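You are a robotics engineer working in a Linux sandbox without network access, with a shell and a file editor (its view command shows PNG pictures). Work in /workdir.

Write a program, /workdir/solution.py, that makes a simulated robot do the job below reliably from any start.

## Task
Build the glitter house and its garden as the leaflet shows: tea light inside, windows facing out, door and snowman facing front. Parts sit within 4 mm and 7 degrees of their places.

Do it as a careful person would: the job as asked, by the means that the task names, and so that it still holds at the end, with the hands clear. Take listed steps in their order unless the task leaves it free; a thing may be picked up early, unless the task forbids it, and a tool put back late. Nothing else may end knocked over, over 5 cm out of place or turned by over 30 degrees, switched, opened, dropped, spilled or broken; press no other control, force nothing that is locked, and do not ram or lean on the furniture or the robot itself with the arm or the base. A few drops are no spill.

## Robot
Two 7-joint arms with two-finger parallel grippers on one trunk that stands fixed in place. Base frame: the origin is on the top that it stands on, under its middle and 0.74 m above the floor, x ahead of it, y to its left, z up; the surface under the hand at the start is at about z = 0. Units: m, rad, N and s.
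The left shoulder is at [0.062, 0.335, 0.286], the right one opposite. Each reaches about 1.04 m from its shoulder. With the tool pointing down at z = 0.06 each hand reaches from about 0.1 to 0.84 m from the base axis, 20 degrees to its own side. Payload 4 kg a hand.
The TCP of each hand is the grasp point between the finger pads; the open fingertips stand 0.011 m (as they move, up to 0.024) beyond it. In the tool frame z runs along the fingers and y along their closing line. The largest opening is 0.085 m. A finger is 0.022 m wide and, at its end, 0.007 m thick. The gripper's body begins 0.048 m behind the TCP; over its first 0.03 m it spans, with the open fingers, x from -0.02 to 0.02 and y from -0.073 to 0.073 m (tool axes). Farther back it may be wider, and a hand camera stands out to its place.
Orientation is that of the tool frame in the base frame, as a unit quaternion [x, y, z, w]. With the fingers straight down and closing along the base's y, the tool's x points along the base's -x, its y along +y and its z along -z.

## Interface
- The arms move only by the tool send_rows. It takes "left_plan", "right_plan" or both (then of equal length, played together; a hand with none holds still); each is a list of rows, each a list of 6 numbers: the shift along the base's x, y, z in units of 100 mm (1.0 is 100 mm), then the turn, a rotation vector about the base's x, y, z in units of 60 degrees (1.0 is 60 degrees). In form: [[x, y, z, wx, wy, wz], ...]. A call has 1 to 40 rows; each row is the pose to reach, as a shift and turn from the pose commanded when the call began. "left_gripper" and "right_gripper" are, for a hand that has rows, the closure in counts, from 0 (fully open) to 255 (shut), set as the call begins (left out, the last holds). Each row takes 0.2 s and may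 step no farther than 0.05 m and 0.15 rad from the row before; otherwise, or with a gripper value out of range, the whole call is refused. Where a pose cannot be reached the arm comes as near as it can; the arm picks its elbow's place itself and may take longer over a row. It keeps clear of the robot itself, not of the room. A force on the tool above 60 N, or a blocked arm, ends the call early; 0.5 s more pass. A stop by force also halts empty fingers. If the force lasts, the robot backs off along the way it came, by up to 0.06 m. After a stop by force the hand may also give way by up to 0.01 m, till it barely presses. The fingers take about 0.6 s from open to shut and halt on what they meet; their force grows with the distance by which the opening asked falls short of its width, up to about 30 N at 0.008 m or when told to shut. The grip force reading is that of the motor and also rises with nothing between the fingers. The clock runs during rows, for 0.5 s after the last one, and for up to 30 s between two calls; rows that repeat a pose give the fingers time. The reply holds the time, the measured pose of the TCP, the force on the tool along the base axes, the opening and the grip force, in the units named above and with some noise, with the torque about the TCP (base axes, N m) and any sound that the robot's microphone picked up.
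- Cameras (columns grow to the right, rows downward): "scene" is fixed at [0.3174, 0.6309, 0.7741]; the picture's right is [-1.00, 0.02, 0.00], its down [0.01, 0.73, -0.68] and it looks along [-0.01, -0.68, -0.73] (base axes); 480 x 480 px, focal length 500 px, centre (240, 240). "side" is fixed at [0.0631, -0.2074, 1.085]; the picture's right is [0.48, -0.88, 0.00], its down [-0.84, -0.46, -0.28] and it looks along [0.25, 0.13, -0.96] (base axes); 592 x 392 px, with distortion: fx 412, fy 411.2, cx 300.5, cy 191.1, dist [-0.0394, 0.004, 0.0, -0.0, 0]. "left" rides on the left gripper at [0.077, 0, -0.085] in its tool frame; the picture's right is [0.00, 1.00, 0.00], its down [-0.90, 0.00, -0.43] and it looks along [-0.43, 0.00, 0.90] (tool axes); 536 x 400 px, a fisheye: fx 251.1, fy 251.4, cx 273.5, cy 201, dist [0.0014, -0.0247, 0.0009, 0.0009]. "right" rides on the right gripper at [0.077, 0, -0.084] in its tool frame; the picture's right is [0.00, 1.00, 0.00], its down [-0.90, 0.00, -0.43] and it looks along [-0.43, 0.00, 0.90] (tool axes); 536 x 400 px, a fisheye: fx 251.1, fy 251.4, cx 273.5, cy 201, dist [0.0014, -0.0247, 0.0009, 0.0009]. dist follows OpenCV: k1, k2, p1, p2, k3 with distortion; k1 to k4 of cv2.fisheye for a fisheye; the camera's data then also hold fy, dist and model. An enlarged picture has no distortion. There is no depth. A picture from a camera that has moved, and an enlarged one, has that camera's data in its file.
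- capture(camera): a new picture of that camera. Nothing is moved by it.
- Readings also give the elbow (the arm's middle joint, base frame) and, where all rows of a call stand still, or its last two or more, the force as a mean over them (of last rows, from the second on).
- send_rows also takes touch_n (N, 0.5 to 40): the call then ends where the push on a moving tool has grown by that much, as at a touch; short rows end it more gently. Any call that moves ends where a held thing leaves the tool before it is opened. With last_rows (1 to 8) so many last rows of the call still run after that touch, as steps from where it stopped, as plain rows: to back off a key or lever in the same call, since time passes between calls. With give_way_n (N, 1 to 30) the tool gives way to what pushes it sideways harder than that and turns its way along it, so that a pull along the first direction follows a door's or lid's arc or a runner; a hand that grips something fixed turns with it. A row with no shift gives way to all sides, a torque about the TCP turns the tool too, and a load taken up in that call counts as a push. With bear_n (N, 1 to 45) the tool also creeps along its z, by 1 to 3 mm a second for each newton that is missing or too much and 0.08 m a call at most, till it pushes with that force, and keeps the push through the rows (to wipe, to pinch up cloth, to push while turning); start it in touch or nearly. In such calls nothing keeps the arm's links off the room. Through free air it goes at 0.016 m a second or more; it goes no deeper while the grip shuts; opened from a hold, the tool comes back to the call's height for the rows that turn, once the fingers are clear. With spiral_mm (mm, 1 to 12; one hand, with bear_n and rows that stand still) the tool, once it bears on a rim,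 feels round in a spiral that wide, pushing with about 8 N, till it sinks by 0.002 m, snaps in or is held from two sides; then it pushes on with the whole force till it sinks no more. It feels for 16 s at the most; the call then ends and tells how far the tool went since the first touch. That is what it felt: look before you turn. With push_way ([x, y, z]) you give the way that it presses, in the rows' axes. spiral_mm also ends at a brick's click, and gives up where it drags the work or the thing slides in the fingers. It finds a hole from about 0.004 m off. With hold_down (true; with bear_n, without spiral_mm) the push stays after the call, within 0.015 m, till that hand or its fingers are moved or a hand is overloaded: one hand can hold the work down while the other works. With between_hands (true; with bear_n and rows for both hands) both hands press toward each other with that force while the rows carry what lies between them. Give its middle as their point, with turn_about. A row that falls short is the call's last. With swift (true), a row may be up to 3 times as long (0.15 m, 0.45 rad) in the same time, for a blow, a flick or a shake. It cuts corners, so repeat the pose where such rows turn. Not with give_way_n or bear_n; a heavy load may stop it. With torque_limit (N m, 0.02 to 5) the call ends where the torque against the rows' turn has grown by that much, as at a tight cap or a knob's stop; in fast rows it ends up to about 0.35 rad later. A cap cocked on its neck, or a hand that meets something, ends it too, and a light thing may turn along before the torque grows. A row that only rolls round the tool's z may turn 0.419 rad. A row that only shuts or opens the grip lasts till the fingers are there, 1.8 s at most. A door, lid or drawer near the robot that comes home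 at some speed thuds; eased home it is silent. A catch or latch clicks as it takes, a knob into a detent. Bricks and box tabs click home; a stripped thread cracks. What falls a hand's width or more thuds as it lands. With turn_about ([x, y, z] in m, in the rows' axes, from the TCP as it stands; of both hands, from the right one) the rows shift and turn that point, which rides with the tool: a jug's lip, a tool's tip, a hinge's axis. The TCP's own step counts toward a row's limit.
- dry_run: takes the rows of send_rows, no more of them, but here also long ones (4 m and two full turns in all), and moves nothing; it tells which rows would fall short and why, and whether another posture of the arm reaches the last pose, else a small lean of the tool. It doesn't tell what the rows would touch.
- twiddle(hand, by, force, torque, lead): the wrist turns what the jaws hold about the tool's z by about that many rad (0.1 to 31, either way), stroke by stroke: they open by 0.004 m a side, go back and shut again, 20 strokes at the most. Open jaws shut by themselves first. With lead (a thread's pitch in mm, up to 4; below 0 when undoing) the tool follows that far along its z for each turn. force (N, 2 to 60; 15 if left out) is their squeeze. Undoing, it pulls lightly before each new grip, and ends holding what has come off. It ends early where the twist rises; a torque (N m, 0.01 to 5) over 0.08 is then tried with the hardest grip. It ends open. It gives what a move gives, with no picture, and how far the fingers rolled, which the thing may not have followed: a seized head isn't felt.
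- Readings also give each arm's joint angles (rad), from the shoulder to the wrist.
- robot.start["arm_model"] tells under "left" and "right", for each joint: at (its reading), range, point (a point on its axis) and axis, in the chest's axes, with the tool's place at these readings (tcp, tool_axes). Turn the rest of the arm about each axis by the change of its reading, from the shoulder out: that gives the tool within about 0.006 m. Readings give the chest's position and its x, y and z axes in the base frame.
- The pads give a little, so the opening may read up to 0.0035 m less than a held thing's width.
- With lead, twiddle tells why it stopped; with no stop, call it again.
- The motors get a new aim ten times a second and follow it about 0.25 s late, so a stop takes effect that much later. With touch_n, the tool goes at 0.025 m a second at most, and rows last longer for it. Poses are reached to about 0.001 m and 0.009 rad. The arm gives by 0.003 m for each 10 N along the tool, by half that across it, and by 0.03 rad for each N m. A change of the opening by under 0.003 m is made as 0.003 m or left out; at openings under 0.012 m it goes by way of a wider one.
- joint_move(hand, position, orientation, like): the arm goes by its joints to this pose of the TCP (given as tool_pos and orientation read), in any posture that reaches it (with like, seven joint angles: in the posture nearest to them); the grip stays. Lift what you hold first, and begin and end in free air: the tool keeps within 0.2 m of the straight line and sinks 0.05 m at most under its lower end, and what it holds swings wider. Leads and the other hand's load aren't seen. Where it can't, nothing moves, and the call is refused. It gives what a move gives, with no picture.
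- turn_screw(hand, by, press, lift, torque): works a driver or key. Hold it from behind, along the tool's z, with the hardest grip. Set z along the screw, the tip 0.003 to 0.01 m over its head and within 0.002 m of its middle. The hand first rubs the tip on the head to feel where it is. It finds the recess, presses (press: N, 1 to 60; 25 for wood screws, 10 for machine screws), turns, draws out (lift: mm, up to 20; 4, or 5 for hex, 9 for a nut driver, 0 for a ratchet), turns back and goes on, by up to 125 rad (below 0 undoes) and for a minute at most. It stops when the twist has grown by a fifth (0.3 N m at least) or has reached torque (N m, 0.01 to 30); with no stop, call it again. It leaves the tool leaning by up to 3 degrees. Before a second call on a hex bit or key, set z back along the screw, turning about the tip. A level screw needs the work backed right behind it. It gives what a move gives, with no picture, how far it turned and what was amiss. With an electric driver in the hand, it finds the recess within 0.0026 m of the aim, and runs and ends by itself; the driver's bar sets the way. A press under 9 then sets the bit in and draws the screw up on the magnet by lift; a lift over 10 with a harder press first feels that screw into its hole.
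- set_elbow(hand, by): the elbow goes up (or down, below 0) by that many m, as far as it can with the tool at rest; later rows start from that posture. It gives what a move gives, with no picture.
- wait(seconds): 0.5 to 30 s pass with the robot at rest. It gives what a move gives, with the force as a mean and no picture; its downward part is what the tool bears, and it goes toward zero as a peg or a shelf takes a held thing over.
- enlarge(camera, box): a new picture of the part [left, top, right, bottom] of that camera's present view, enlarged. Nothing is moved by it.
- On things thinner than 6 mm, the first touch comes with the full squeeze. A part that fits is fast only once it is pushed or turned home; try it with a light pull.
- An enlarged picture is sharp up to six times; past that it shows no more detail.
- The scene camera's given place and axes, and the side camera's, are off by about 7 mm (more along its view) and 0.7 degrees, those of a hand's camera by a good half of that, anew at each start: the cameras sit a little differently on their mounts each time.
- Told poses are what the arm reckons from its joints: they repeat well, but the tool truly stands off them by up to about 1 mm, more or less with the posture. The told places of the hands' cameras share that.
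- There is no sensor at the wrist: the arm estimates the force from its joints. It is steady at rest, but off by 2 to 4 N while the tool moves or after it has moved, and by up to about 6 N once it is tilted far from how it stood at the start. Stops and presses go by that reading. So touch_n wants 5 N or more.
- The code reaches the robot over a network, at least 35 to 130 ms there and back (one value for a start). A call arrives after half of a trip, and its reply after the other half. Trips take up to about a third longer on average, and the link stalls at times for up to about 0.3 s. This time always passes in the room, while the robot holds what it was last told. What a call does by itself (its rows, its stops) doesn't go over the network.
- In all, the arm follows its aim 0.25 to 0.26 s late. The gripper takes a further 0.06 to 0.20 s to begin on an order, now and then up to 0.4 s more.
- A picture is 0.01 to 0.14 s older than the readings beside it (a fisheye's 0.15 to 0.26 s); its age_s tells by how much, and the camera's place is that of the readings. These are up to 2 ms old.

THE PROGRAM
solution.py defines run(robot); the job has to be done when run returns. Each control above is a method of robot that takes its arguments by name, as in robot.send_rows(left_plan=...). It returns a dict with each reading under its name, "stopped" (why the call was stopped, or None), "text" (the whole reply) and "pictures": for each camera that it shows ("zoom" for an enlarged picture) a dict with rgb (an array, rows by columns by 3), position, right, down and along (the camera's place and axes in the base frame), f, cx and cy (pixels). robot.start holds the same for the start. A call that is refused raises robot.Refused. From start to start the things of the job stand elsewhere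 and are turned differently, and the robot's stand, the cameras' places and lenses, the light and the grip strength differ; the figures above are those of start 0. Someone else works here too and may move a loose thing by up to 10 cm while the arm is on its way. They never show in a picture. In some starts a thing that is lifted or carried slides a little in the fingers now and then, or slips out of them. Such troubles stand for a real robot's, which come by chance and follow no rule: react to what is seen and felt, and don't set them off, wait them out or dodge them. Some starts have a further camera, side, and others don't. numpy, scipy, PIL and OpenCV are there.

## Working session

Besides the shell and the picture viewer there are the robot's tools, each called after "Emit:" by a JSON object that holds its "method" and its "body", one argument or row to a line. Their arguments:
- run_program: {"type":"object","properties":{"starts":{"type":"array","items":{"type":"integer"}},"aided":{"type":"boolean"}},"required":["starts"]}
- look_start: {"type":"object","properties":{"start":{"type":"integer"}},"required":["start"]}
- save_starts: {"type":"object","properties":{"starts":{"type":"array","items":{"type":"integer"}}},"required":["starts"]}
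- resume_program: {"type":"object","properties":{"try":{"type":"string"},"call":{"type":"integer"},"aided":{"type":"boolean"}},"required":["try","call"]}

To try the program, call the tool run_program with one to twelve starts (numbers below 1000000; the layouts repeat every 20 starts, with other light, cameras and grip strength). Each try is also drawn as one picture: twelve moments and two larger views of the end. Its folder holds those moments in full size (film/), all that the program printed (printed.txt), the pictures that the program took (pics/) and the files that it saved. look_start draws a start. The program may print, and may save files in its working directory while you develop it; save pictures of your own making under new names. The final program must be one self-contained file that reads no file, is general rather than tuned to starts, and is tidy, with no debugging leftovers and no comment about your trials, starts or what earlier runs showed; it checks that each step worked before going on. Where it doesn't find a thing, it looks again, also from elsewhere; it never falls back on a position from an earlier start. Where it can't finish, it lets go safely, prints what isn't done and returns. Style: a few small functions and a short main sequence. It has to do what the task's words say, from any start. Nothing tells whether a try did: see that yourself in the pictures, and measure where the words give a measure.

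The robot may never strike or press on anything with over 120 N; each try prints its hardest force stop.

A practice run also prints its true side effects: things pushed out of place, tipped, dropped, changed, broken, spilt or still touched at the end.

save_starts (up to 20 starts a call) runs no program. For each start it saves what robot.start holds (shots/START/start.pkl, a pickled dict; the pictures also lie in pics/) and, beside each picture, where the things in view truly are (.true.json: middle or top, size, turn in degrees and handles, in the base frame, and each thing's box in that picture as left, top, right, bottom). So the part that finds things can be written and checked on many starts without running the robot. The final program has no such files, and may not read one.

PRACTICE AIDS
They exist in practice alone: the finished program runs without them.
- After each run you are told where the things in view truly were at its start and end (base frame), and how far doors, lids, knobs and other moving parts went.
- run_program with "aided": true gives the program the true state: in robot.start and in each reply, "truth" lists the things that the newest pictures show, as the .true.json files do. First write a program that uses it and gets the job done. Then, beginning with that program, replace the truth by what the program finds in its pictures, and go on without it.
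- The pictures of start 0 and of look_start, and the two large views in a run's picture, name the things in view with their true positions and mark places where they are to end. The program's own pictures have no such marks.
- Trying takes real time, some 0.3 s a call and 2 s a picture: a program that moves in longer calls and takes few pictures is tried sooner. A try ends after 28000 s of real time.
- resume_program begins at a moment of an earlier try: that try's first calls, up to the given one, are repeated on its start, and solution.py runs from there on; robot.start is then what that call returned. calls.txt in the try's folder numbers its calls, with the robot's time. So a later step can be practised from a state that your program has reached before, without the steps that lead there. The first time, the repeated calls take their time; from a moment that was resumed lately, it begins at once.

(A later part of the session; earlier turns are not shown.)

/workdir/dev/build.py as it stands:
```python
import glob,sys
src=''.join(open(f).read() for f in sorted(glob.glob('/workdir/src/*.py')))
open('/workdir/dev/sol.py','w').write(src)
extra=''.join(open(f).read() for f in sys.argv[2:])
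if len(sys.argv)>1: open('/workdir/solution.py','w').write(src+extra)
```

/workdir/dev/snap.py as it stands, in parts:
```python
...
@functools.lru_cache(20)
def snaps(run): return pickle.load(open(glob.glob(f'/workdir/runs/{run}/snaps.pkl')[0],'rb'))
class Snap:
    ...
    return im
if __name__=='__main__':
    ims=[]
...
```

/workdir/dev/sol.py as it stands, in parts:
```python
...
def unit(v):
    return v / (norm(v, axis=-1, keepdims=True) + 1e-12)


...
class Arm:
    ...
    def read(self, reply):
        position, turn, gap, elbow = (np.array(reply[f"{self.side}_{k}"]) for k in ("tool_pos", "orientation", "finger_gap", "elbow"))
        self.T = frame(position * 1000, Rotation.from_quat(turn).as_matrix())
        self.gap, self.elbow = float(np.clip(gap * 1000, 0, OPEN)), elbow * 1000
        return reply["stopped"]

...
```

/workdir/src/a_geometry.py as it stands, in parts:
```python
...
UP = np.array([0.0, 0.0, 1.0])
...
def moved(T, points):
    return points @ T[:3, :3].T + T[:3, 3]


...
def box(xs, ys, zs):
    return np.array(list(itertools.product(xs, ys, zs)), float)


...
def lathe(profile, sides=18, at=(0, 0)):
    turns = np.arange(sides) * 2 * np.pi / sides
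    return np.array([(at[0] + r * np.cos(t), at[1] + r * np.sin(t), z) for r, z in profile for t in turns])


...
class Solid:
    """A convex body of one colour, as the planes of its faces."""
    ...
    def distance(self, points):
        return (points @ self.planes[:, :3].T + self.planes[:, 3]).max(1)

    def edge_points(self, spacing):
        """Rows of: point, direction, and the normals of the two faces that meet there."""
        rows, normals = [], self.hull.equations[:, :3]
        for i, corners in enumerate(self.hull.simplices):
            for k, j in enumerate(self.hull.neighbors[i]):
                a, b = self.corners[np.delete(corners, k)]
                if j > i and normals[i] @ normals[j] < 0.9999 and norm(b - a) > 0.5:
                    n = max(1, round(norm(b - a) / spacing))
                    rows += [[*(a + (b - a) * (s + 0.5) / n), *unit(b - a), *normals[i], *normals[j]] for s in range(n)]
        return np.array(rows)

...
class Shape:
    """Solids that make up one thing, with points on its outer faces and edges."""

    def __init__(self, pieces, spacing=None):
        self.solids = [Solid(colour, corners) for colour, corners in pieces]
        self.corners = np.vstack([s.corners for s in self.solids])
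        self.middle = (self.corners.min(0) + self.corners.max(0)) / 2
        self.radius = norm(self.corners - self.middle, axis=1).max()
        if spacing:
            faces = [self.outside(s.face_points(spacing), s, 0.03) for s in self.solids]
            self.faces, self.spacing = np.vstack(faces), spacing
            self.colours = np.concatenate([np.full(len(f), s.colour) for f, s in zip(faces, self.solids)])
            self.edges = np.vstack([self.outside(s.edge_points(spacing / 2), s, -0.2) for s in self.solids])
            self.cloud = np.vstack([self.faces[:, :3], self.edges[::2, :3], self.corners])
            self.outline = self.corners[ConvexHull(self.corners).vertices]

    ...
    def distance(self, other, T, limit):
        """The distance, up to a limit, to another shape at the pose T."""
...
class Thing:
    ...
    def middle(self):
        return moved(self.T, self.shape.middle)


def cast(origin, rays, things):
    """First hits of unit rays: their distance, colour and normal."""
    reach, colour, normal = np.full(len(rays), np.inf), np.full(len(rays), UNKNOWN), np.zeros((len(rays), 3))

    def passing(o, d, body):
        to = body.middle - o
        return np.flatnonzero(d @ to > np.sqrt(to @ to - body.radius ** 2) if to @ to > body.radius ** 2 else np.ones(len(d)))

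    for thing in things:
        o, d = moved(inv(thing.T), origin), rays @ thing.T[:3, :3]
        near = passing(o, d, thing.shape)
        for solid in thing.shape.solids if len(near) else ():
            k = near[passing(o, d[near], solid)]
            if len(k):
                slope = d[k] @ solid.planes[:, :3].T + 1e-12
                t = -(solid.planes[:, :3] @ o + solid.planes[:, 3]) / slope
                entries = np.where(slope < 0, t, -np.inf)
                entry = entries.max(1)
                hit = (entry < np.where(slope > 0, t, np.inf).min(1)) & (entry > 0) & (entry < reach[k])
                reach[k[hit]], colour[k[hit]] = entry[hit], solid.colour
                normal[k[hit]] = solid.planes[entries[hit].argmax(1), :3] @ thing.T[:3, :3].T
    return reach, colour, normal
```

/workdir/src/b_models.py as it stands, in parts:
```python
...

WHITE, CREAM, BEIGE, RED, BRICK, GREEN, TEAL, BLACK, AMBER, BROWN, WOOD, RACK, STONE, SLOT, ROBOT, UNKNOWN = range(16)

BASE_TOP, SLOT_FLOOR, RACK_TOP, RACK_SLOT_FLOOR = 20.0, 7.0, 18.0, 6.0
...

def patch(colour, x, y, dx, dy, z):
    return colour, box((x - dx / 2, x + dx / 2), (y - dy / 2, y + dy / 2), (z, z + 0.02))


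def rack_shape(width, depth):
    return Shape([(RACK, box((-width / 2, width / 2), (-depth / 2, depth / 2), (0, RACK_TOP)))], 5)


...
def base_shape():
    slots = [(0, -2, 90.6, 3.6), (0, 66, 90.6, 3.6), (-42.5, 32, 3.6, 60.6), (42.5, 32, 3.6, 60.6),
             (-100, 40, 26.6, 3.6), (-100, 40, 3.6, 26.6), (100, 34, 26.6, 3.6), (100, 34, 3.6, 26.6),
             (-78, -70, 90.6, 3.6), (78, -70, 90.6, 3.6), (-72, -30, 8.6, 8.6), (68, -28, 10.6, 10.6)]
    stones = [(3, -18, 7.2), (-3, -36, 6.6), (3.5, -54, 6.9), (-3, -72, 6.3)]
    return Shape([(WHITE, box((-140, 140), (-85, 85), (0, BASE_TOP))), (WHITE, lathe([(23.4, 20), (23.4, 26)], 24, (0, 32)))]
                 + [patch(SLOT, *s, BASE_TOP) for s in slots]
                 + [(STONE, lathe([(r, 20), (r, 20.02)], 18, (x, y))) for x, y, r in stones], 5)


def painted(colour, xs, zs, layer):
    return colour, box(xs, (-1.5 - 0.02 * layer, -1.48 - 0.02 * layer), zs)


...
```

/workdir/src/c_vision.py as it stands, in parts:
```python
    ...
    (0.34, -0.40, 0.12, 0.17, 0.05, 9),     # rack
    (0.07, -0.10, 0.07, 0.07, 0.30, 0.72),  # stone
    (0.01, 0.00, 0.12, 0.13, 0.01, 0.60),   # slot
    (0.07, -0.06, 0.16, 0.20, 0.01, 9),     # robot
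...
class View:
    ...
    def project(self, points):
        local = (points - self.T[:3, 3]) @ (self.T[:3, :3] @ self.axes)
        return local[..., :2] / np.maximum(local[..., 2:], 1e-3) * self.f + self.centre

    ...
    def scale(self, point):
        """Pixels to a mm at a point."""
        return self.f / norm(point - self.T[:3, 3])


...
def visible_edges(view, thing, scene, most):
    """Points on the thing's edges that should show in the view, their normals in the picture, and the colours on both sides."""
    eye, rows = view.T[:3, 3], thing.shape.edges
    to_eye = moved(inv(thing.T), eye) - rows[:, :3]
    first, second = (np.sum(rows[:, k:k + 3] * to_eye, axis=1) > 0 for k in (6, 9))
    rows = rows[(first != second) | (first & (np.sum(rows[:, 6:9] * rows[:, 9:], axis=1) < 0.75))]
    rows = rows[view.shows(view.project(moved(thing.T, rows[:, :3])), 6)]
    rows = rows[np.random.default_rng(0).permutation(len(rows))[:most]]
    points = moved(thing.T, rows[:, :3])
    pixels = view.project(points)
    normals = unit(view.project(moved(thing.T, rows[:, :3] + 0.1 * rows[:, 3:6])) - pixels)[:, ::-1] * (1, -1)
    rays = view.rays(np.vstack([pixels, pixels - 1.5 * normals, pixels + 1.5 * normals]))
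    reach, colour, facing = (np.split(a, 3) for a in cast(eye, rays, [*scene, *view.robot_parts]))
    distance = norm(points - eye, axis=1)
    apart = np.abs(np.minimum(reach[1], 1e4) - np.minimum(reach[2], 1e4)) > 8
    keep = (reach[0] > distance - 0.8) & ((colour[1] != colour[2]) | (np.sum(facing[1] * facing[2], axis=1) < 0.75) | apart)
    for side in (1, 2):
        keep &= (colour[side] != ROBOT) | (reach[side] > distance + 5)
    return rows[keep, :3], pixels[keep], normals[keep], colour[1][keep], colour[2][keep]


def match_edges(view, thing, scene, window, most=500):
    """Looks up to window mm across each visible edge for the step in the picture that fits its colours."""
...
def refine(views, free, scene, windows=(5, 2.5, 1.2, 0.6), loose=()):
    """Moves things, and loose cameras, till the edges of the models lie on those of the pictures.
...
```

View /workdir/pics/t.png

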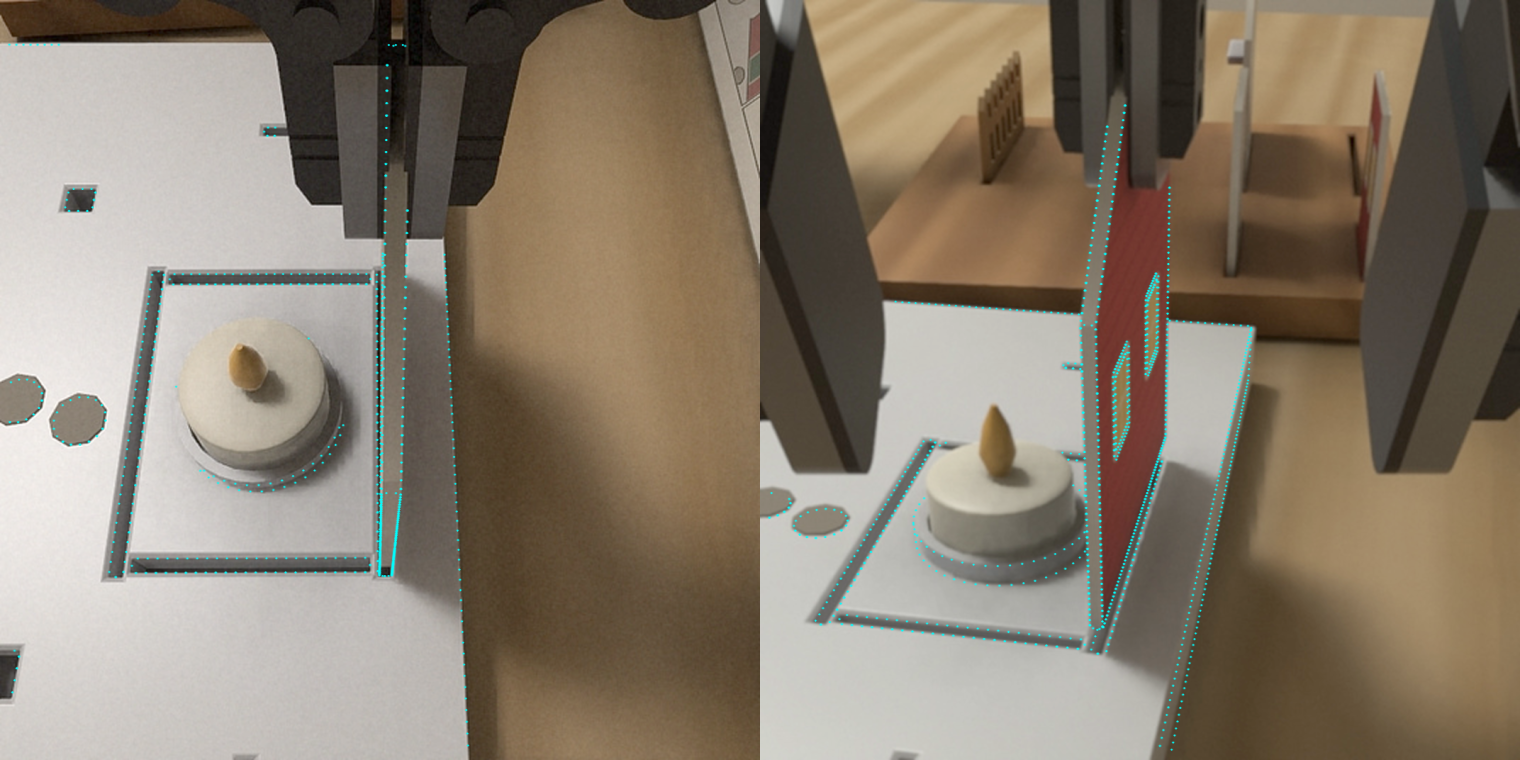

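```bash
cd /workdir && python3 - <<'EOF'
p='/workdir/src/a_geometry.py'; s=open(p).read()
s=s.replace('''    def edge_points(self, spacing):''','''    def pierce(self, origin, rays):
        """Where rays enter each plane and where they leave it."""
        slope = rays @ self.planes[:, :3].T + 1e-12
        reach = -(self.planes[:, :3] @ origin + self.planes[:, 3]) / slope
        return np.where(slope < 0, reach, -np.inf), np.where(slope > 0, reach, np.inf)

    def edge_points(self, spacing):''')
s=s.replace('''    """Solids that make up one thing, with points on its outer faces and edges."""

    def __init__(self, pieces, spacing=None):
        self.solids = [Solid(colour, corners) for colour, corners in pieces]
''','''    """Solids that make up one thing, less its hollows, with points on its outer faces and edges."""

    def __init__(self, pieces, spacing=None, hollows=()):
        self.solids, self.hollows = ([Solid(colour, corners) for colour, corners in group] for group in (pieces, hollows))
''')
s=s.replace('''            self.outline = self.corners[''','''            for hollow in self.hollows:
                rim = hollow.edge_points(spacing / 3)
                rim = rim[rim[:, 2] > hollow.corners[:, 2].max() - 0.01]
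                walls = np.where(rim[:, 8:9] > 0.99, rim[:, 9:], rim[:, 6:9])
                self.edges = np.vstack([self.edges, np.column_stack([rim[:, :6], np.tile(UP, (len(rim), 1)), -walls])])
            self.outline = self.corners[''')
a=s.index('    for thing in things:\n        o, d')
s=s[:a]+'''    for thing in things:
        R, o, d = thing.T[:3, :3], moved(inv(thing.T), origin), rays @ thing.T[:3, :3]
        near, hits = passing(o, d, thing.shape), np.zeros(len(rays), bool)
        for solid in thing.shape.solids if len(near) else ():
            k = near[passing(o, d[near], solid)]
            if len(k):
                entries, exits = solid.pierce(o, d[k])
                hit = (0 < entries.max(1)) & (entries.max(1) < np.minimum(exits.min(1), reach[k]))
                k, entries = k[hit], entries[hit]
                hits[k], reach[k], colour[k], normal[k] = True, entries.max(1), solid.colour, solid.planes[entries.argmax(1), :3] @ R.T
        for hollow in thing.shape.hollows if hits.any() else ():
            k = np.flatnonzero(hits)[passing(o, d[hits], hollow)]
            k = k[hollow.distance(o + d[k] * reach[k, None]) < 0.01]
            exits = hollow.pierce(o, d[k])[1]
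            reach[k], colour[k], normal[k] = exits.min(1), hollow.colour, -hollow.planes[exits.argmin(1), :3] @ R.T
    return reach, colour, normal
'''
open(p,'w').write(s)
p='/workdir/src/c_vision.py'; s=open(p).read()
s=s.replace("rows[:, 9:], axis=1) < 0.75","rows[:, 9:], axis=1) < 0.7").replace("facing[2], axis=1) < 0.75","facing[2], axis=1) < 0.7")
open(p,'w').write(s)
p='/workdir/src/b_models.py'; s=open(p).read()
a=s.index('def patch('); b=s.index('def rack_shape'); s=s[:a]+s[b:]
a=s.index('    return Shape([(WHITE, box((-140, 140)'); b=s.index('def painted')
s=s[:a]+'''
    def cavity(x, y, dx, dy, *levels):
        return np.vstack([box((x - dx / 2 - wider, x + dx / 2 + wider), (y - dy / 2 - wider, y + dy / 2 + wider), (z,)) for wider, z in levels])

    chamfers = [(WHITE, cavity(*slot, (0, BASE_TOP - 1.2), (1.2, BASE_TOP))) for slot in slots]
    return Shape([(WHITE, box((-140, 140), (-85, 85), (0, BASE_TOP))), (WHITE, lathe([(23.4, 20), (23.4, 26)], 24, (0, 32)))]
                 + [(STONE, lathe([(r, 20), (r, 20.02)], 18, (x, y))) for x, y, r in stones], 5,
                 chamfers + [(SLOT, cavity(*slot, (0, SLOT_FLOOR), (0, BASE_TOP - 1.2))) for slot in slots])


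'''+s[b:]
open(p,'w').write(s)
EOF
python3 dev/build.py; cat > dev/resid.py <<'EOF'
# mean displacement of each straight model edge over many snapshots
from snap import *
from collections import defaultdict
def collect(name,items,window=1.5):
    acc=defaultdict(list)
    for run,k in items:
        s=Snap(run,k)
        ts=[t for t,_ in s.free if name in t.name]
        if not ts: continue
        sh=s.refine(); t=ts[0]
        if sh[[q for q,_ in s.free].index(t)]<0.4: continue
        E=t.shape.edges; idx={tuple(p):i for i,p in enumerate(E[:,:3].round(4))}
        for v in s.views:
            p,m,n,q=S.match_edges(v,t,s.scene,window,3000)
            if not len(p): continue
            P=v.project(S.moved(t.T,p)); r=np.sum((m-P)*n,1)
            J=np.stack([np.sum((v.project(S.moved(t.T,p+0.01*e))-P)*n,1)/0.01 for e in np.eye(3)],1); sc=v.scale(t.middle())
            for pp,rr,jj,qq in zip(p,r,J,q):
                e=E[idx[tuple(pp.round(4))]]; d=e[3:6]*np.sign(e[3:6][np.abs(e[3:6]).argmax()])
                key=(tuple((pp-d*(pp@d)).round(1)+0),tuple(d.round(2)+0),int(np.round(pp@d/120)))
                if qq>0.08: acc[key].append((rr/sc,*(jj/sc),qq,*pp))
    return acc
def report(acc,least=25,thr=0.15):
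    for key,rows in sorted(acc.items(),key=lambda kv:kv[0][::-1]):
        a=np.array(rows)
        if len(a)<least: continue
        r,J,w=a[:,0],a[:,1:4],a[:,4]; x=np.zeros(3)
        for it in range(6):
            ww=w/(1+((r-J@x)/0.3)**2); x=np.linalg.solve(J.T*ww@J+np.eye(3)*0.03*ww.sum(),J.T@(ww*r))
        if S.norm(x)>=thr: print('at',a[:,5:].mean(0).round(1),'dir',np.array(key[1]),'n',len(a),'move',x.round(2),f'mad {np.median(np.abs(r-J@x)):.2f} q {w.mean():.2f}')
def items(pattern,labels):
    return [(r.split('/')[-1],k) for r in sorted(glob.glob('/workdir/runs/'+pattern)) for k,d in enumerate(snaps(r.split('/')[-1])) if d['label'] in labels]
if __name__=='__main__':
    it=items(sys.argv[1],sys.argv[3].split(',')); it=it[::int(sys.argv[4]) if len(sys.argv)>4 else 1]
    report(collect(sys.argv[2],it),thr=float(sys.argv[5]) if len(sys.argv)>5 else 0.15)
EOF
OMP_NUM_THREADS=1 python3 dev/resid.py '011_*' base measure 2
```

```text
at [-73.2 -85.   20. ] dir [1. 0. 0.] n 92 move [0.   0.11 0.17] mad 0.04 q 0.77
at [-72.7 -71.8  18.8] dir [1. 0. 0.] n 125 move [-0.    0.54  1.25] mad 0.29 q 0.83
at [-71.9 -34.3  18.8] dir [1. 0. 0.] n 68 move [0.   0.08 0.45] mad 0.20 q 0.81
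at [-71.9 -25.7  18.8] dir [1. 0. 0.] n 63 move [0.   0.21 0.16] mad 0.07 q 0.79
at [-103.9   41.8   18.8] dir [1. 0. 0.] n 38 move [-0.    0.05 -0.26] mad 0.05 q 0.75
at [-94.4  85.   20. ] dir [1. 0. 0.] n 186 move [-0.    0.09 -0.2 ] mad 0.50 q 0.42
at [-18.6  18.1  20. ] dir [-0.61  0.79  0.  ] n 25 move [ 0.56  0.43 -0.01] mad 0.28 q 0.22
at [-18.4  17.9  26. ] dir [-0.61  0.79  0.  ] n 25 move [ 0.25  0.2  -0.12] mad 0.39 q 0.21
at [18.4 46.1 20. ] dir [-0.61  0.79  0.  ] n 29 move [-0.53 -0.41  0.07] mad 0.23 q 0.29
at [18.4 46.1 26. ] dir [-0.61  0.79  0.  ] n 30 move [-0.27 -0.21 -0.38] mad 0.13 q 0.26
at [  2.6 -32.8  20. ] dir [-0.5   0.87  0.  ] n 38 move [0.43 0.25 0.2 ] mad 0.09 q 0.70
at [ -3.1 -21.5  20. ] dir [-0.5   0.87  0.  ] n 38 move [-0.24 -0.14  0.08] mad 0.04 q 0.77
at [  9.1 -14.5  20. ] dir [-0.5   0.87  0.  ] n 51 move [ 0.02  0.01 -0.2 ] mad 0.29 q 0.75
at [-21.4  23.1  20. ] dir [-0.38  0.92  0.  ] n 36 move [-0.03 -0.01  0.2 ] mad 0.46 q 0.37
at [21.5 40.8 20. ] dir [-0.38  0.92  0.  ] n 31 move [ 0.73  0.3  -0.48] mad 0.35 q 0.50
at [21.4 41.  26. ] dir [-0.38  0.92  0.  ] n 30 move [-0.5  -0.21 -0.63] mad 0.15 q 0.40
at [ -9.4 -37.1  20. ] dir [-0.17  0.98  0.  ] n 25 move [-0.82 -0.14 -0.53] mad 0.33 q 0.74
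at [ -3.2 -55.2  20. ] dir [-0.17  0.98  0.  ] n 25 move [-1.4  -0.25 -0.03] mad 0.05 q 0.77
at [ -4.  -19.2  20. ] dir [-0.17  0.98  0.  ] n 40 move [-0.69 -0.12 -0.02] mad 0.04 q 0.76
at [  3.4 -34.9  20. ] dir [-0.17  0.98  0.  ] n 38 move [0.39 0.07 0.58] mad 0.29 q 0.74
at [ 10.  -16.8  20. ] dir [-0.17  0.98  0.  ] n 51 move [0.46 0.08 0.1 ] mad 0.12 q 0.77
at [-23.  29.  20.] dir [-0.13  0.99  0.  ] n 36 move [-0.17 -0.02 -0.11] mad 0.48 q 0.39
at [-23.  29.  26.] dir [-0.13  0.99  0.  ] n 37 move [ 0.55  0.07 -0.47] mad 0.19 q 0.39
at [23.  35.1 20. ] dir [-0.13  0.99  0.  ] n 33 move [0.76 0.1  0.01] mad 0.15 q 0.55
at [23. 35. 26.] dir [-0.13  0.99  0.  ] n 31 move [-0.4  -0.05 -0.32] mad 0.21 q 0.45
at [-140.   85.   10.] dir [0. 0. 1.] n 40 move [ 0.01 -0.31  0.  ] mad 0.69 q 0.82
at [-140.    -4.4   20. ] dir [0. 1. 0.] n 219 move [ 0.16  0.   -0.5 ] mad 0.19 q 0.83
at [-76.3 -30.   18.8] dir [0. 1. 0.] n 55 move [-0.16 -0.   -0.06] mad 0.05 q 0.82
at [45.3 -2.1 18.8] dir [0. 1. 0.] n 34 move [ 0.19 -0.    0.09] mad 0.06 q 0.78
at [45.5 31.2 20. ] dir [0. 1. 0.] n 175 move [-0.13  0.    0.14] mad 0.14 q 0.82
at [ 62.7 -27.7  18.8] dir [0. 1. 0.] n 70 move [ 0.01 -0.    0.33] mad 0.13 q 0.82
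at [ 73.3 -27.9  18.8] dir [0. 1. 0.] n 69 move [ 0.38 -0.   -0.24] mad 0.06 q 0.76
at [-23.  35.  20.] dir [0.13 0.99 0.  ] n 36 move [-0.37  0.05  0.96] mad 0.27 q 0.37
at [-23.  35.  26.] dir [0.13 0.99 0.  ] n 42 move [ 0.44 -0.06 -0.48] mad 0.23 q 0.34
at [23.  29.1 20. ] dir [0.13 0.99 0.  ] n 35 move [ 0.27 -0.04 -0.04] mad 0.18 q 0.49
at [23.  28.9 26. ] dir [0.13 0.99 0.  ] n 39 move [-0.54  0.07 -0.65] mad 0.17 q 0.44
at [ -9.4 -34.9  20. ] dir [0.17 0.98 0.  ] n 29 move [-0.88  0.16 -0.12] mad 0.06 q 0.75
at [ -4.  -16.8  20. ] dir [0.17 0.98 0.  ] n 42 move [-0.38  0.07  0.02] mad 0.06 q 0.76
at [ -3.2 -52.8  20. ] dir [0.17 0.98 0.  ] n 25 move [-0.47  0.08  0.74] mad 0.16 q 0.72
at [  3.4 -37.1  20. ] dir [0.17 0.98 0.  ] n 30 move [ 0.63 -0.11  0.6 ] mad 0.46 q 0.74
at [ 10.  -19.2  20. ] dir [0.17 0.98 0.  ] n 48 move [ 0.72 -0.13  0.09] mad 0.14 q 0.77
at [-21.4  40.9  20. ] dir [0.38 0.92 0.  ] n 36 move [-0.01  0.    0.7 ] mad 0.35 q 0.41
at [-21.4  40.9  26. ] dir [0.38 0.92 0.  ] n 36 move [ 0.13 -0.05 -0.24] mad 0.21 q 0.39
at [21.4 23.1 20. ] dir [0.38 0.92 0.  ] n 35 move [-0.19  0.08  0.1 ] mad 0.38 q 0.44
at [21.5 23.2 26. ] dir [0.38 0.92 0.  ] n 37 move [-0.54  0.22 -0.67] mad 0.22 q 0.40
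at [ -3.1 -14.5  20. ] dir [0.5  0.87 0.  ] n 43 move [-0.64  0.37 -0.03] mad 0.08 q 0.77
at [ -8.6 -32.8  20. ] dir [0.5  0.87 0.  ] n 29 move [-0.22  0.12  0.04] mad 0.12 q 0.69
at [  9.1 -21.5  20. ] dir [0.5  0.87 0.  ] n 48 move [ 0.29 -0.17  0.05] mad 0.11 q 0.77
at [  2.6 -39.2  20. ] dir [0.5  0.87 0.  ] n 28 move [ 0.2  -0.12 -0.09] mad 0.57 q 0.75
at [ -2.4 -50.6  20. ] dir [0.5  0.87 0.  ] n 25 move [-0.58  0.34  0.66] mad 0.19 q 0.69
at [-18.5  46.1  20. ] dir [0.61 0.79 0.  ] n 34 move [ 0.06 -0.05  0.33] mad 0.35 q 0.45
at [18.4 17.9 20. ] dir [0.61 0.79 0.  ] n 27 move [-0.37  0.28  0.3 ] mad 0.29 q 0.39
at [18.7 18.2 26. ] dir [0.61 0.79 0.  ] n 25 move [-0.16  0.12 -0.25] mad 0.29 q 0.37
at [  1.  -67.2  20. ] dir [ 0.77 -0.64  0.  ] n 25 move [0.31 0.37 0.41] mad 0.14 q 0.69
at [  1.2 -31.   20. ] dir [ 0.77 -0.64  0.  ] n 50 move [ 0.05  0.06 -0.33] mad 0.20 q 0.73
at [ -1.6 -23.4  20. ] dir [ 0.77 -0.64  0.  ] n 35 move [-0.32 -0.39  0.25] mad 0.09 q 0.77
at [  7.6 -12.6  20. ] dir [ 0.77 -0.64  0.  ] n 53 move [0.32 0.38 0.12] mad 0.14 q 0.78
at [ -1.6 -12.6  20. ] dir [0.77 0.64 0.  ] n 45 move [-0.28  0.34 -0.05] mad 0.09 q 0.77
at [  7.6 -23.4  20. ] dir [0.77 0.64 0.  ] n 42 move [ 0.39 -0.47 -0.02] mad 0.09 q 0.78
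at [  1.2 -41.   20. ] dir [0.77 0.64 0.  ] n 26 move [ 0.7  -0.83  0.15] mad 0.25 q 0.73
at [ -0.9 -48.8  20. ] dir [0.77 0.64 0.  ] n 29 move [-0.21  0.25  0.61] mad 0.24 q 0.74
at [ -7.  -67.2  20. ] dir [0.77 0.64 0.  ] n 28 move [-0.44  0.53  0.85] mad 0.10 q 0.72
at [14.2 50.4 20. ] dir [ 0.79 -0.61  0.  ] n 29 move [-0.32 -0.42  0.17] mad 0.20 q 0.27
at [14.3 50.3 26. ] dir [ 0.79 -0.61  0.  ] n 27 move [-0.25 -0.32 -0.18] mad 0.28 q 0.24
at [-14.2  50.4  26. ] dir [0.79 0.61 0.  ] n 33 move [ 0.02 -0.03 -0.28] mad 0.41 q 0.52
at [ 8.8 53.4 26. ] dir [ 0.92 -0.38  0.  ] n 37 move [0.08 0.18 0.01] mad 0.46 q 0.30
at [ 8.8 10.5 26. ] dir [0.92 0.38 0.  ] n 25 move [-0.28  0.69 -0.76] mad 0.27 q 0.29
at [ -0.9 -66.2  20. ] dir [ 0.94 -0.34  0.  ] n 27 move [ 0.21  0.57 -0.09] mad 0.11 q 0.60
at [  5.8 -47.6  20. ] dir [ 0.94 -0.34  0.  ] n 28 move [ 0.31  0.86 -0.03] mad 0.07 q 0.76
at [ -0.8 -29.9  20. ] dir [ 0.94 -0.34  0.  ] n 51 move [ 0.15  0.4  -0.23] mad 0.16 q 0.68
at [  0.6 -24.7  20. ] dir [ 0.94 -0.34  0.  ] n 36 move [-0.07 -0.2   0.21] mad 0.05 q 0.77
at [  5.4 -11.3  20. ] dir [ 0.94 -0.34  0.  ] n 54 move [ 0.09  0.26 -0.17] mad 0.39 q 0.74
at [  0.6 -11.3  20. ] dir [0.94 0.34 0.  ] n 52 move [-0.14  0.37  0.18] mad 0.45 q 0.74
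at [  5.4 -24.7  20. ] dir [0.94 0.34 0.  ] n 33 move [ 0.11 -0.3   0.02] mad 0.12 q 0.78
at [ -5.2 -29.9  20. ] dir [0.94 0.34 0.  ] n 46 move [-0.16  0.44  0.2 ] mad 0.13 q 0.66
at [  1.2 -47.6  20. ] dir [0.94 0.34 0.  ] n 30 move [-0.1   0.28  0.02] mad 0.10 q 0.70
at [ -5.1 -66.2  20. ] dir [0.94 0.34 0.  ] n 27 move [-0.16  0.45 -0.06] mad 0.07 q 0.62
at [-3.3  9.  26. ] dir [ 0.99 -0.13  0.  ] n 26 move [ 0.07  0.5  -1.06] mad 0.25 q 0.31
at [ 3.3 55.  26. ] dir [ 0.99 -0.13  0.  ] n 40 move [-0.04 -0.31 -0.24] mad 0.62 q 0.42
at [-3.1 55.  26. ] dir [0.99 0.13 0.  ] n 26 move [ 0.03 -0.23  0.1 ] mad 0.52 q 0.38
at [  1.5 -71.8  18.8] dir [1. 0. 0.] n 395 move [0.   0.03 0.35] mad 0.09 q 0.80
at [ -3.  -65.8  20. ] dir [1. 0. 0.] n 32 move [0.   0.4  0.17] mad 0.08 q 0.68
at [  3.5 -47.2  20. ] dir [1. 0. 0.] n 30 move [-0.   -0.09 -0.4 ] mad 0.19 q 0.72
at [ -3.  -29.5  20. ] dir [1. 0. 0.] n 48 move [0.   0.23 0.14] mad 0.15 q 0.72
at [  3.  -25.1  20. ] dir [1. 0. 0.] n 37 move [ 0.   -0.55  0.23] mad 0.10 q 0.77
at [  3.  -10.9  20. ] dir [1. 0. 0.] n 56 move [-0.    0.5   0.17] mad 0.15 q 0.77
at [ 1.  -3.8 18.8] dir [1. 0. 0.] n 1474 move [ 0.   -0.16  0.06] mad 0.18 q 0.70
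at [ 2.6  1.7 18.8] dir [1. 0. 0.] n 79 move [ 0.   -0.25  0.69] mad 0.19 q 0.76
at [ 5.9 62.3 18.8] dir [1. 0. 0.] n 116 move [-0.    0.13  0.35] mad 0.17 q 0.68
at [-140.    72.1   20. ] dir [0. 1. 0.] n 59 move [-0.01  0.   -0.56] mad 0.15 q 0.88
at [-45.3  66.   18.8] dir [0. 1. 0.] n 35 move [-0.18  0.   -0.02] mad 0.08 q 0.70
at [-44.3  61.5  18.8] dir [0. 1. 0.] n 25 move [-0.13  0.    0.13] mad 0.06 q 0.77
at [45.3 65.9 18.8] dir [0. 1. 0.] n 32 move [ 0.17 -0.   -0.08] mad 0.07 q 0.67
at [140.   71.8  20. ] dir [0. 1. 0.] n 46 move [-0.1  -0.   -0.14] mad 0.03 q 0.78
at [ 67.6 -33.3  18.8] dir [1. 0. 0.] n 82 move [0.   0.   0.17] mad 0.07 q 0.81
at [ 67.8 -22.7  18.8] dir [1. 0. 0.] n 107 move [0.   0.17 0.08] mad 0.10 q 0.79
at [99.3 32.2 18.8] dir [1. 0. 0.] n 122 move [ 0.    0.04 -0.15] mad 0.09 q 0.81
at [99.5 35.8 18.8] dir [1. 0. 0.] n 127 move [0.   0.   0.23] mad 0.11 q 0.73
```

```bash
cd /workdir && python3 - <<'EOF'
p='/workdir/src/b_models.py'; s=open(p).read()
s=s.replace("    stones = [(3, -18, 7.2), (-3, -36, 6.6), (3.5, -54, 6.9), (-3, -72, 6.3)]\n","")
s=s.replace('''lathe([(23.4, 20), (23.4, 26)], 24, (0, 32)))]
                 + [(STONE, lathe([(r, 20), (r, 20.02)], 18, (x, y))) for x, y, r in stones], 5,''','''lathe([(23.1, 20), (23.1, 25.8)], 24, (0, 32)))], 5,''')
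s=s.replace("RACK, STONE, SLOT, ROBOT, UNKNOWN = range(16)","RACK, SLOT, ROBOT, UNKNOWN = range(15)")
open(p,'w').write(s)
p='/workdir/src/c_vision.py'; s=open(p).read()
s=s.replace("    (0.07, -0.10, 0.07, 0.07, 0.30, 0.72),  # stone\n","")
open(p,'w').write(s)
EOF
python3 dev/build.py; export OMP_NUM_THREADS=1; python3 - <<'EOF'
import sys; sys.path.insert(0,'/workdir/dev')
from resid import *
P={p.name:p for p in CELL.parts}
for run in ('011_start7','011_start13','011_start15'):
  for _,k in items(run,['measure']):
    s=Snap(run,k); sh=s.refine(); t=s.free[-1][0]; b=s.by['base']
    d=S.inv(b.T@P[t.name].seats[0])@t.T
    print(run,k,t.name,np.round(sh,2),vec(d),'dirs',[ (S.unit(S.moved(S.inv(b.T),v.T[:3,3])-S.moved(S.inv(b.T),t.middle()))).round(2).tolist() for v in s.views[1:]])
EOF
grep -n "dry\|RAISED\|stopped\|short" runs/011_start15/log.txt runs/011_start3/log.txt runs/011_start13/log.txt | cut -c1-250 | head -30
```

```text
011_start7 8 tea light [0.94 0.86] [-1.42  1.35 13.09 -0.09 -0.19  0.51] dirs [[-0.82, -0.14, 0.56]]
011_start7 9 tea light [0.91 0.85] [-0.61 -0.18  3.58 -0.19  0.48  0.08] dirs [[-0.8, -0.13, 0.59]]
011_start7 10 tea light [0.95 0.85] [-0.45 -0.13 13.62 -1.16  0.39  0.06] dirs [[-0.82, -0.13, 0.56]]
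011_start7 11 tea light [0.9  0.83] [-0.7  -0.12 -0.41 -0.56  0.45 -0.04] dirs [[-0.79, -0.13, 0.6]]
011_start7 14 back wall [0.77 0.82] [-1.41 -0.97 20.43 -0.04  0.17 -0.86] dirs [[0.9, 0.15, 0.4]]
011_start7 15 back wall [0.71 0.8 ] [ 0.4   0.34 13.83  0.42 -0.69  0.14] dirs [[0.9, 0.16, 0.41]]
011_start7 16 back wall [0.77 0.91] [-0.49  0.9  18.82  0.3   0.34 -0.23] dirs [[0.9, 0.16, 0.4]]
011_start7 17 back wall [0.79 0.88] [ 0.57 -0.63 13.41  0.15 -0.25 -0.26] dirs [[0.9, 0.15, 0.41]]
011_start7 18 back wall [0.74 0.86] [-0.96 -0.8  19.97 -0.34  0.06 -0.21] dirs [[0.91, 0.15, 0.4]]
011_start7 19 back wall [0.72 0.77] [ 2.89  0.14 13.41 -0.01 -1.22  0.06] dirs [[0.9, 0.15, 0.41]]
011_start7 20 back wall [0.75 0.89] [-0.65 -0.97 19.4   0.17 -0.2   0.06] dirs [[0.91, 0.15, 0.4]]
011_start7 21 back wall [0.73 0.7 ] [ 5.49  0.52 15.02  0.16 -2.08 -0.35] dirs [[0.9, 0.16, 0.4]]
011_start13 6 tea light [0.93 0.7 ] [ 0.05 -1.39  9.62  0.48  0.54  0.26] dirs [[0.58, 0.57, 0.58]]
011_start13 7 tea light [0.91 0.83] [-0.55  0.35 -0.58 -0.73  0.16  0.29] dirs [[0.57, 0.55, 0.61]]
011_start13 10 back wall [0.85 0.94] [-2.   -0.58 20.26  0.01  0.09  0.24] dirs [[0.91, 0.11, 0.41]]
011_start13 11 back wall [0.84 0.9 ] [ 0.2  -0.02 -0.45  0.21 -0.4   0.04] dirs [[0.88, 0.11, 0.46]]
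011_start13 14 back wall [0.87 0.89] [ 4.15  0.06 17.5   0.25  3.    0.14] dirs [[-0.8, -0.08, 0.59]]
011_start13 15 back wall [0.86 0.93] [ 0.25 -0.08  1.6   0.22  0.01 -0.16] dirs [[-0.78, -0.08, 0.62]]
011_start13 18 back wall [0.91 0.86] [-1.55  0.91 16.71  0.38  0.07 -0.15] dirs [[-0.81, -0.08, 0.58]]
011_start13 19 back wall [0.88 0.74] [ 1.12  0.05  0.5  -0.05  0.01  0.26] dirs [[-0.78, -0.08, 0.62]]
011_start13 22 door wall [0.74 0.78] [-0.79 -0.11 18.84 -0.1   0.37 -0.55] dirs [[0.79, -0.19, 0.58]]
011_start13 23 door wall [0.69 0.69] [ 1.1  -0.2  11.47 -0.24 -0.55 -0.09] dirs [[0.78, -0.18, 0.6]]
011_start13 24 door wall [0.77 0.77] [ 0.81  0.02 19.61  0.18  0.28 -0.02] dirs [[0.79, -0.19, 0.58]]
011_start13 25 door wall [0.72 0.69] [ 2.21 -0.36  0.51 -0.09  0.03 -0.06] dirs [[0.76, -0.18, 0.62]]
011_start13 26 door wall [0.75 0.79] [-0.69 -0.31 18.85 -0.04  0.07  0.53] dirs [[0.79, -0.18, 0.58]]
011_start13 27 door wall [0.78 0.67] [ 2.23 -0.6   1.21 -0.15  0.02 -0.06] dirs [[0.76, -0.18, 0.62]]
011_start13 28 door wall [0.76 0.75] [ 0.4   0.2  17.94 -0.06 -1.22  0.51] dirs [[0.79, -0.19, 0.58]]
011_start13 29 door wall [0.69 0.7 ] [ 0.48 -0.12 -0.07 -0.03  0.02 -0.14] dirs [[0.76, -0.18, 0.62]]
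011_start13 32 door wall [0.83 0.69] [ 1.66 -0.72 18.49 -0.33  1.2   0.18] dirs [[-0.81, -0.07, 0.58]]
011_start13 33 door wall [0.83 0.55] [-2.73  0.22 10.38 -0.33  0.9   1.63] dirs [[-0.79, -0.08, 0.6]]
011_start13 34 door wall [0.83 0.69] [ 1.69 -0.38 18.23  0.33 -1.07 -1.12] dirs [[-0.81, -0.07, 0.58]]
011_start13 35 door wall [0.79 0.54] [-1.33  0.09 11.71 -0.48  1.32  1.44] dirs [[-0.8, -0.08, 0.6]]
011_start13 36 door wall [0.83 0.54] [-0.9  -1.23 20.36 -0.81 -0.27  0.05] dirs [[-0.81, -0.08, 0.58]]
011_start13 37 door wall [0.84 0.68] [ 3.22  1.06 18.37  1.38 -1.98 -1.54] dirs [[-0.81, -0.08, 0.58]]
011_start13 38 door wall [0.8  0.66] [ 1.32  0.31 19.52  0.19 -0.06 -0.31] dirs [[-0.81, -0.08, 0.58]]
011_start13 39 door wall [0.8 0.5] [-0.53 -0.06 12.17 -0.45  1.13  1.41] dirs [[-0.8, -0.08, 0.59]]
011_start15 6 tea light [0.84 0.81] [ 0.91  0.52  9.67 -0.19 -0.29 89.73] dirs [[0.76, -0.23, 0.61]]
011_start15 7 tea light [0.85 0.72] [-0.03 -0.06  0.08  1.17 -0.01 89.82] dirs [[0.74, -0.22, 0.63]]
runs/011_start15/log.txt:54: 123  235.5 place RAISED Trouble the arm fell short
runs/011_start15/log.txt:55: 123  235.5 install RAISED Trouble the arm fell short
runs/011_start13/log.txt:74: 191  348.8   send_rows right gap 3.2 F [0.3, 1.9, 4.3] z 122.1 stopped in row 8 (right hand): the force on the tool changed by as much as was asked; the commanded pose now lies on the row's line, as far along as the tool 
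runs/011_start13/log.txt:84: 221  390.9   send_rows left gap 3.2 F [1.0, 0.8, 0.8] z 134.3 stopped in row 5 (left hand): the force on the tool changed by as much as was asked; the commanded pose now lies on the row's line, as far along as the tool go
runs/011_start13/log.txt:102: 278  456.1   send_rows right gap 2.8 F [-0.5, 0.9, 1.3] z 127.0 stopped in row 7 (right hand): the force on the tool changed by as much as was asked; the commanded pose now lies on the row's line, as far along as the too
runs/011_start13/log.txt:105: 287  463.2   send_rows right gap 2.8 F [2.4, 1.0, 1.8] z 126.1 stopped in row 6 (right hand): the force on the tool changed by as much as was asked; the commanded pose now lies on the row's line, as far along as the tool
runs/011_start13/log.txt:108: 296  469.8   send_rows right gap 2.8 F [0.8, 0.9, 1.0] z 134.2 stopped in row 3 (right hand): the force on the tool changed by as much as was asked; the commanded pose now lies on the row's line, as far along as the tool
runs/011_start13/log.txt:111: 305  476.6   send_rows right gap 2.8 F [0.3, 1.3, 4.1] z 126.0 stopped in row 5 (right hand): the force on the tool changed by as much as was asked; the commanded pose now lies on the row's line, as far along as the tool
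runs/011_start13/log.txt:113: 309  479.4 place RAISED Trouble the door wall does not go in
runs/011_start13/log.txt:114: 309  479.4 install RAISED Trouble the door wall does not go in
```

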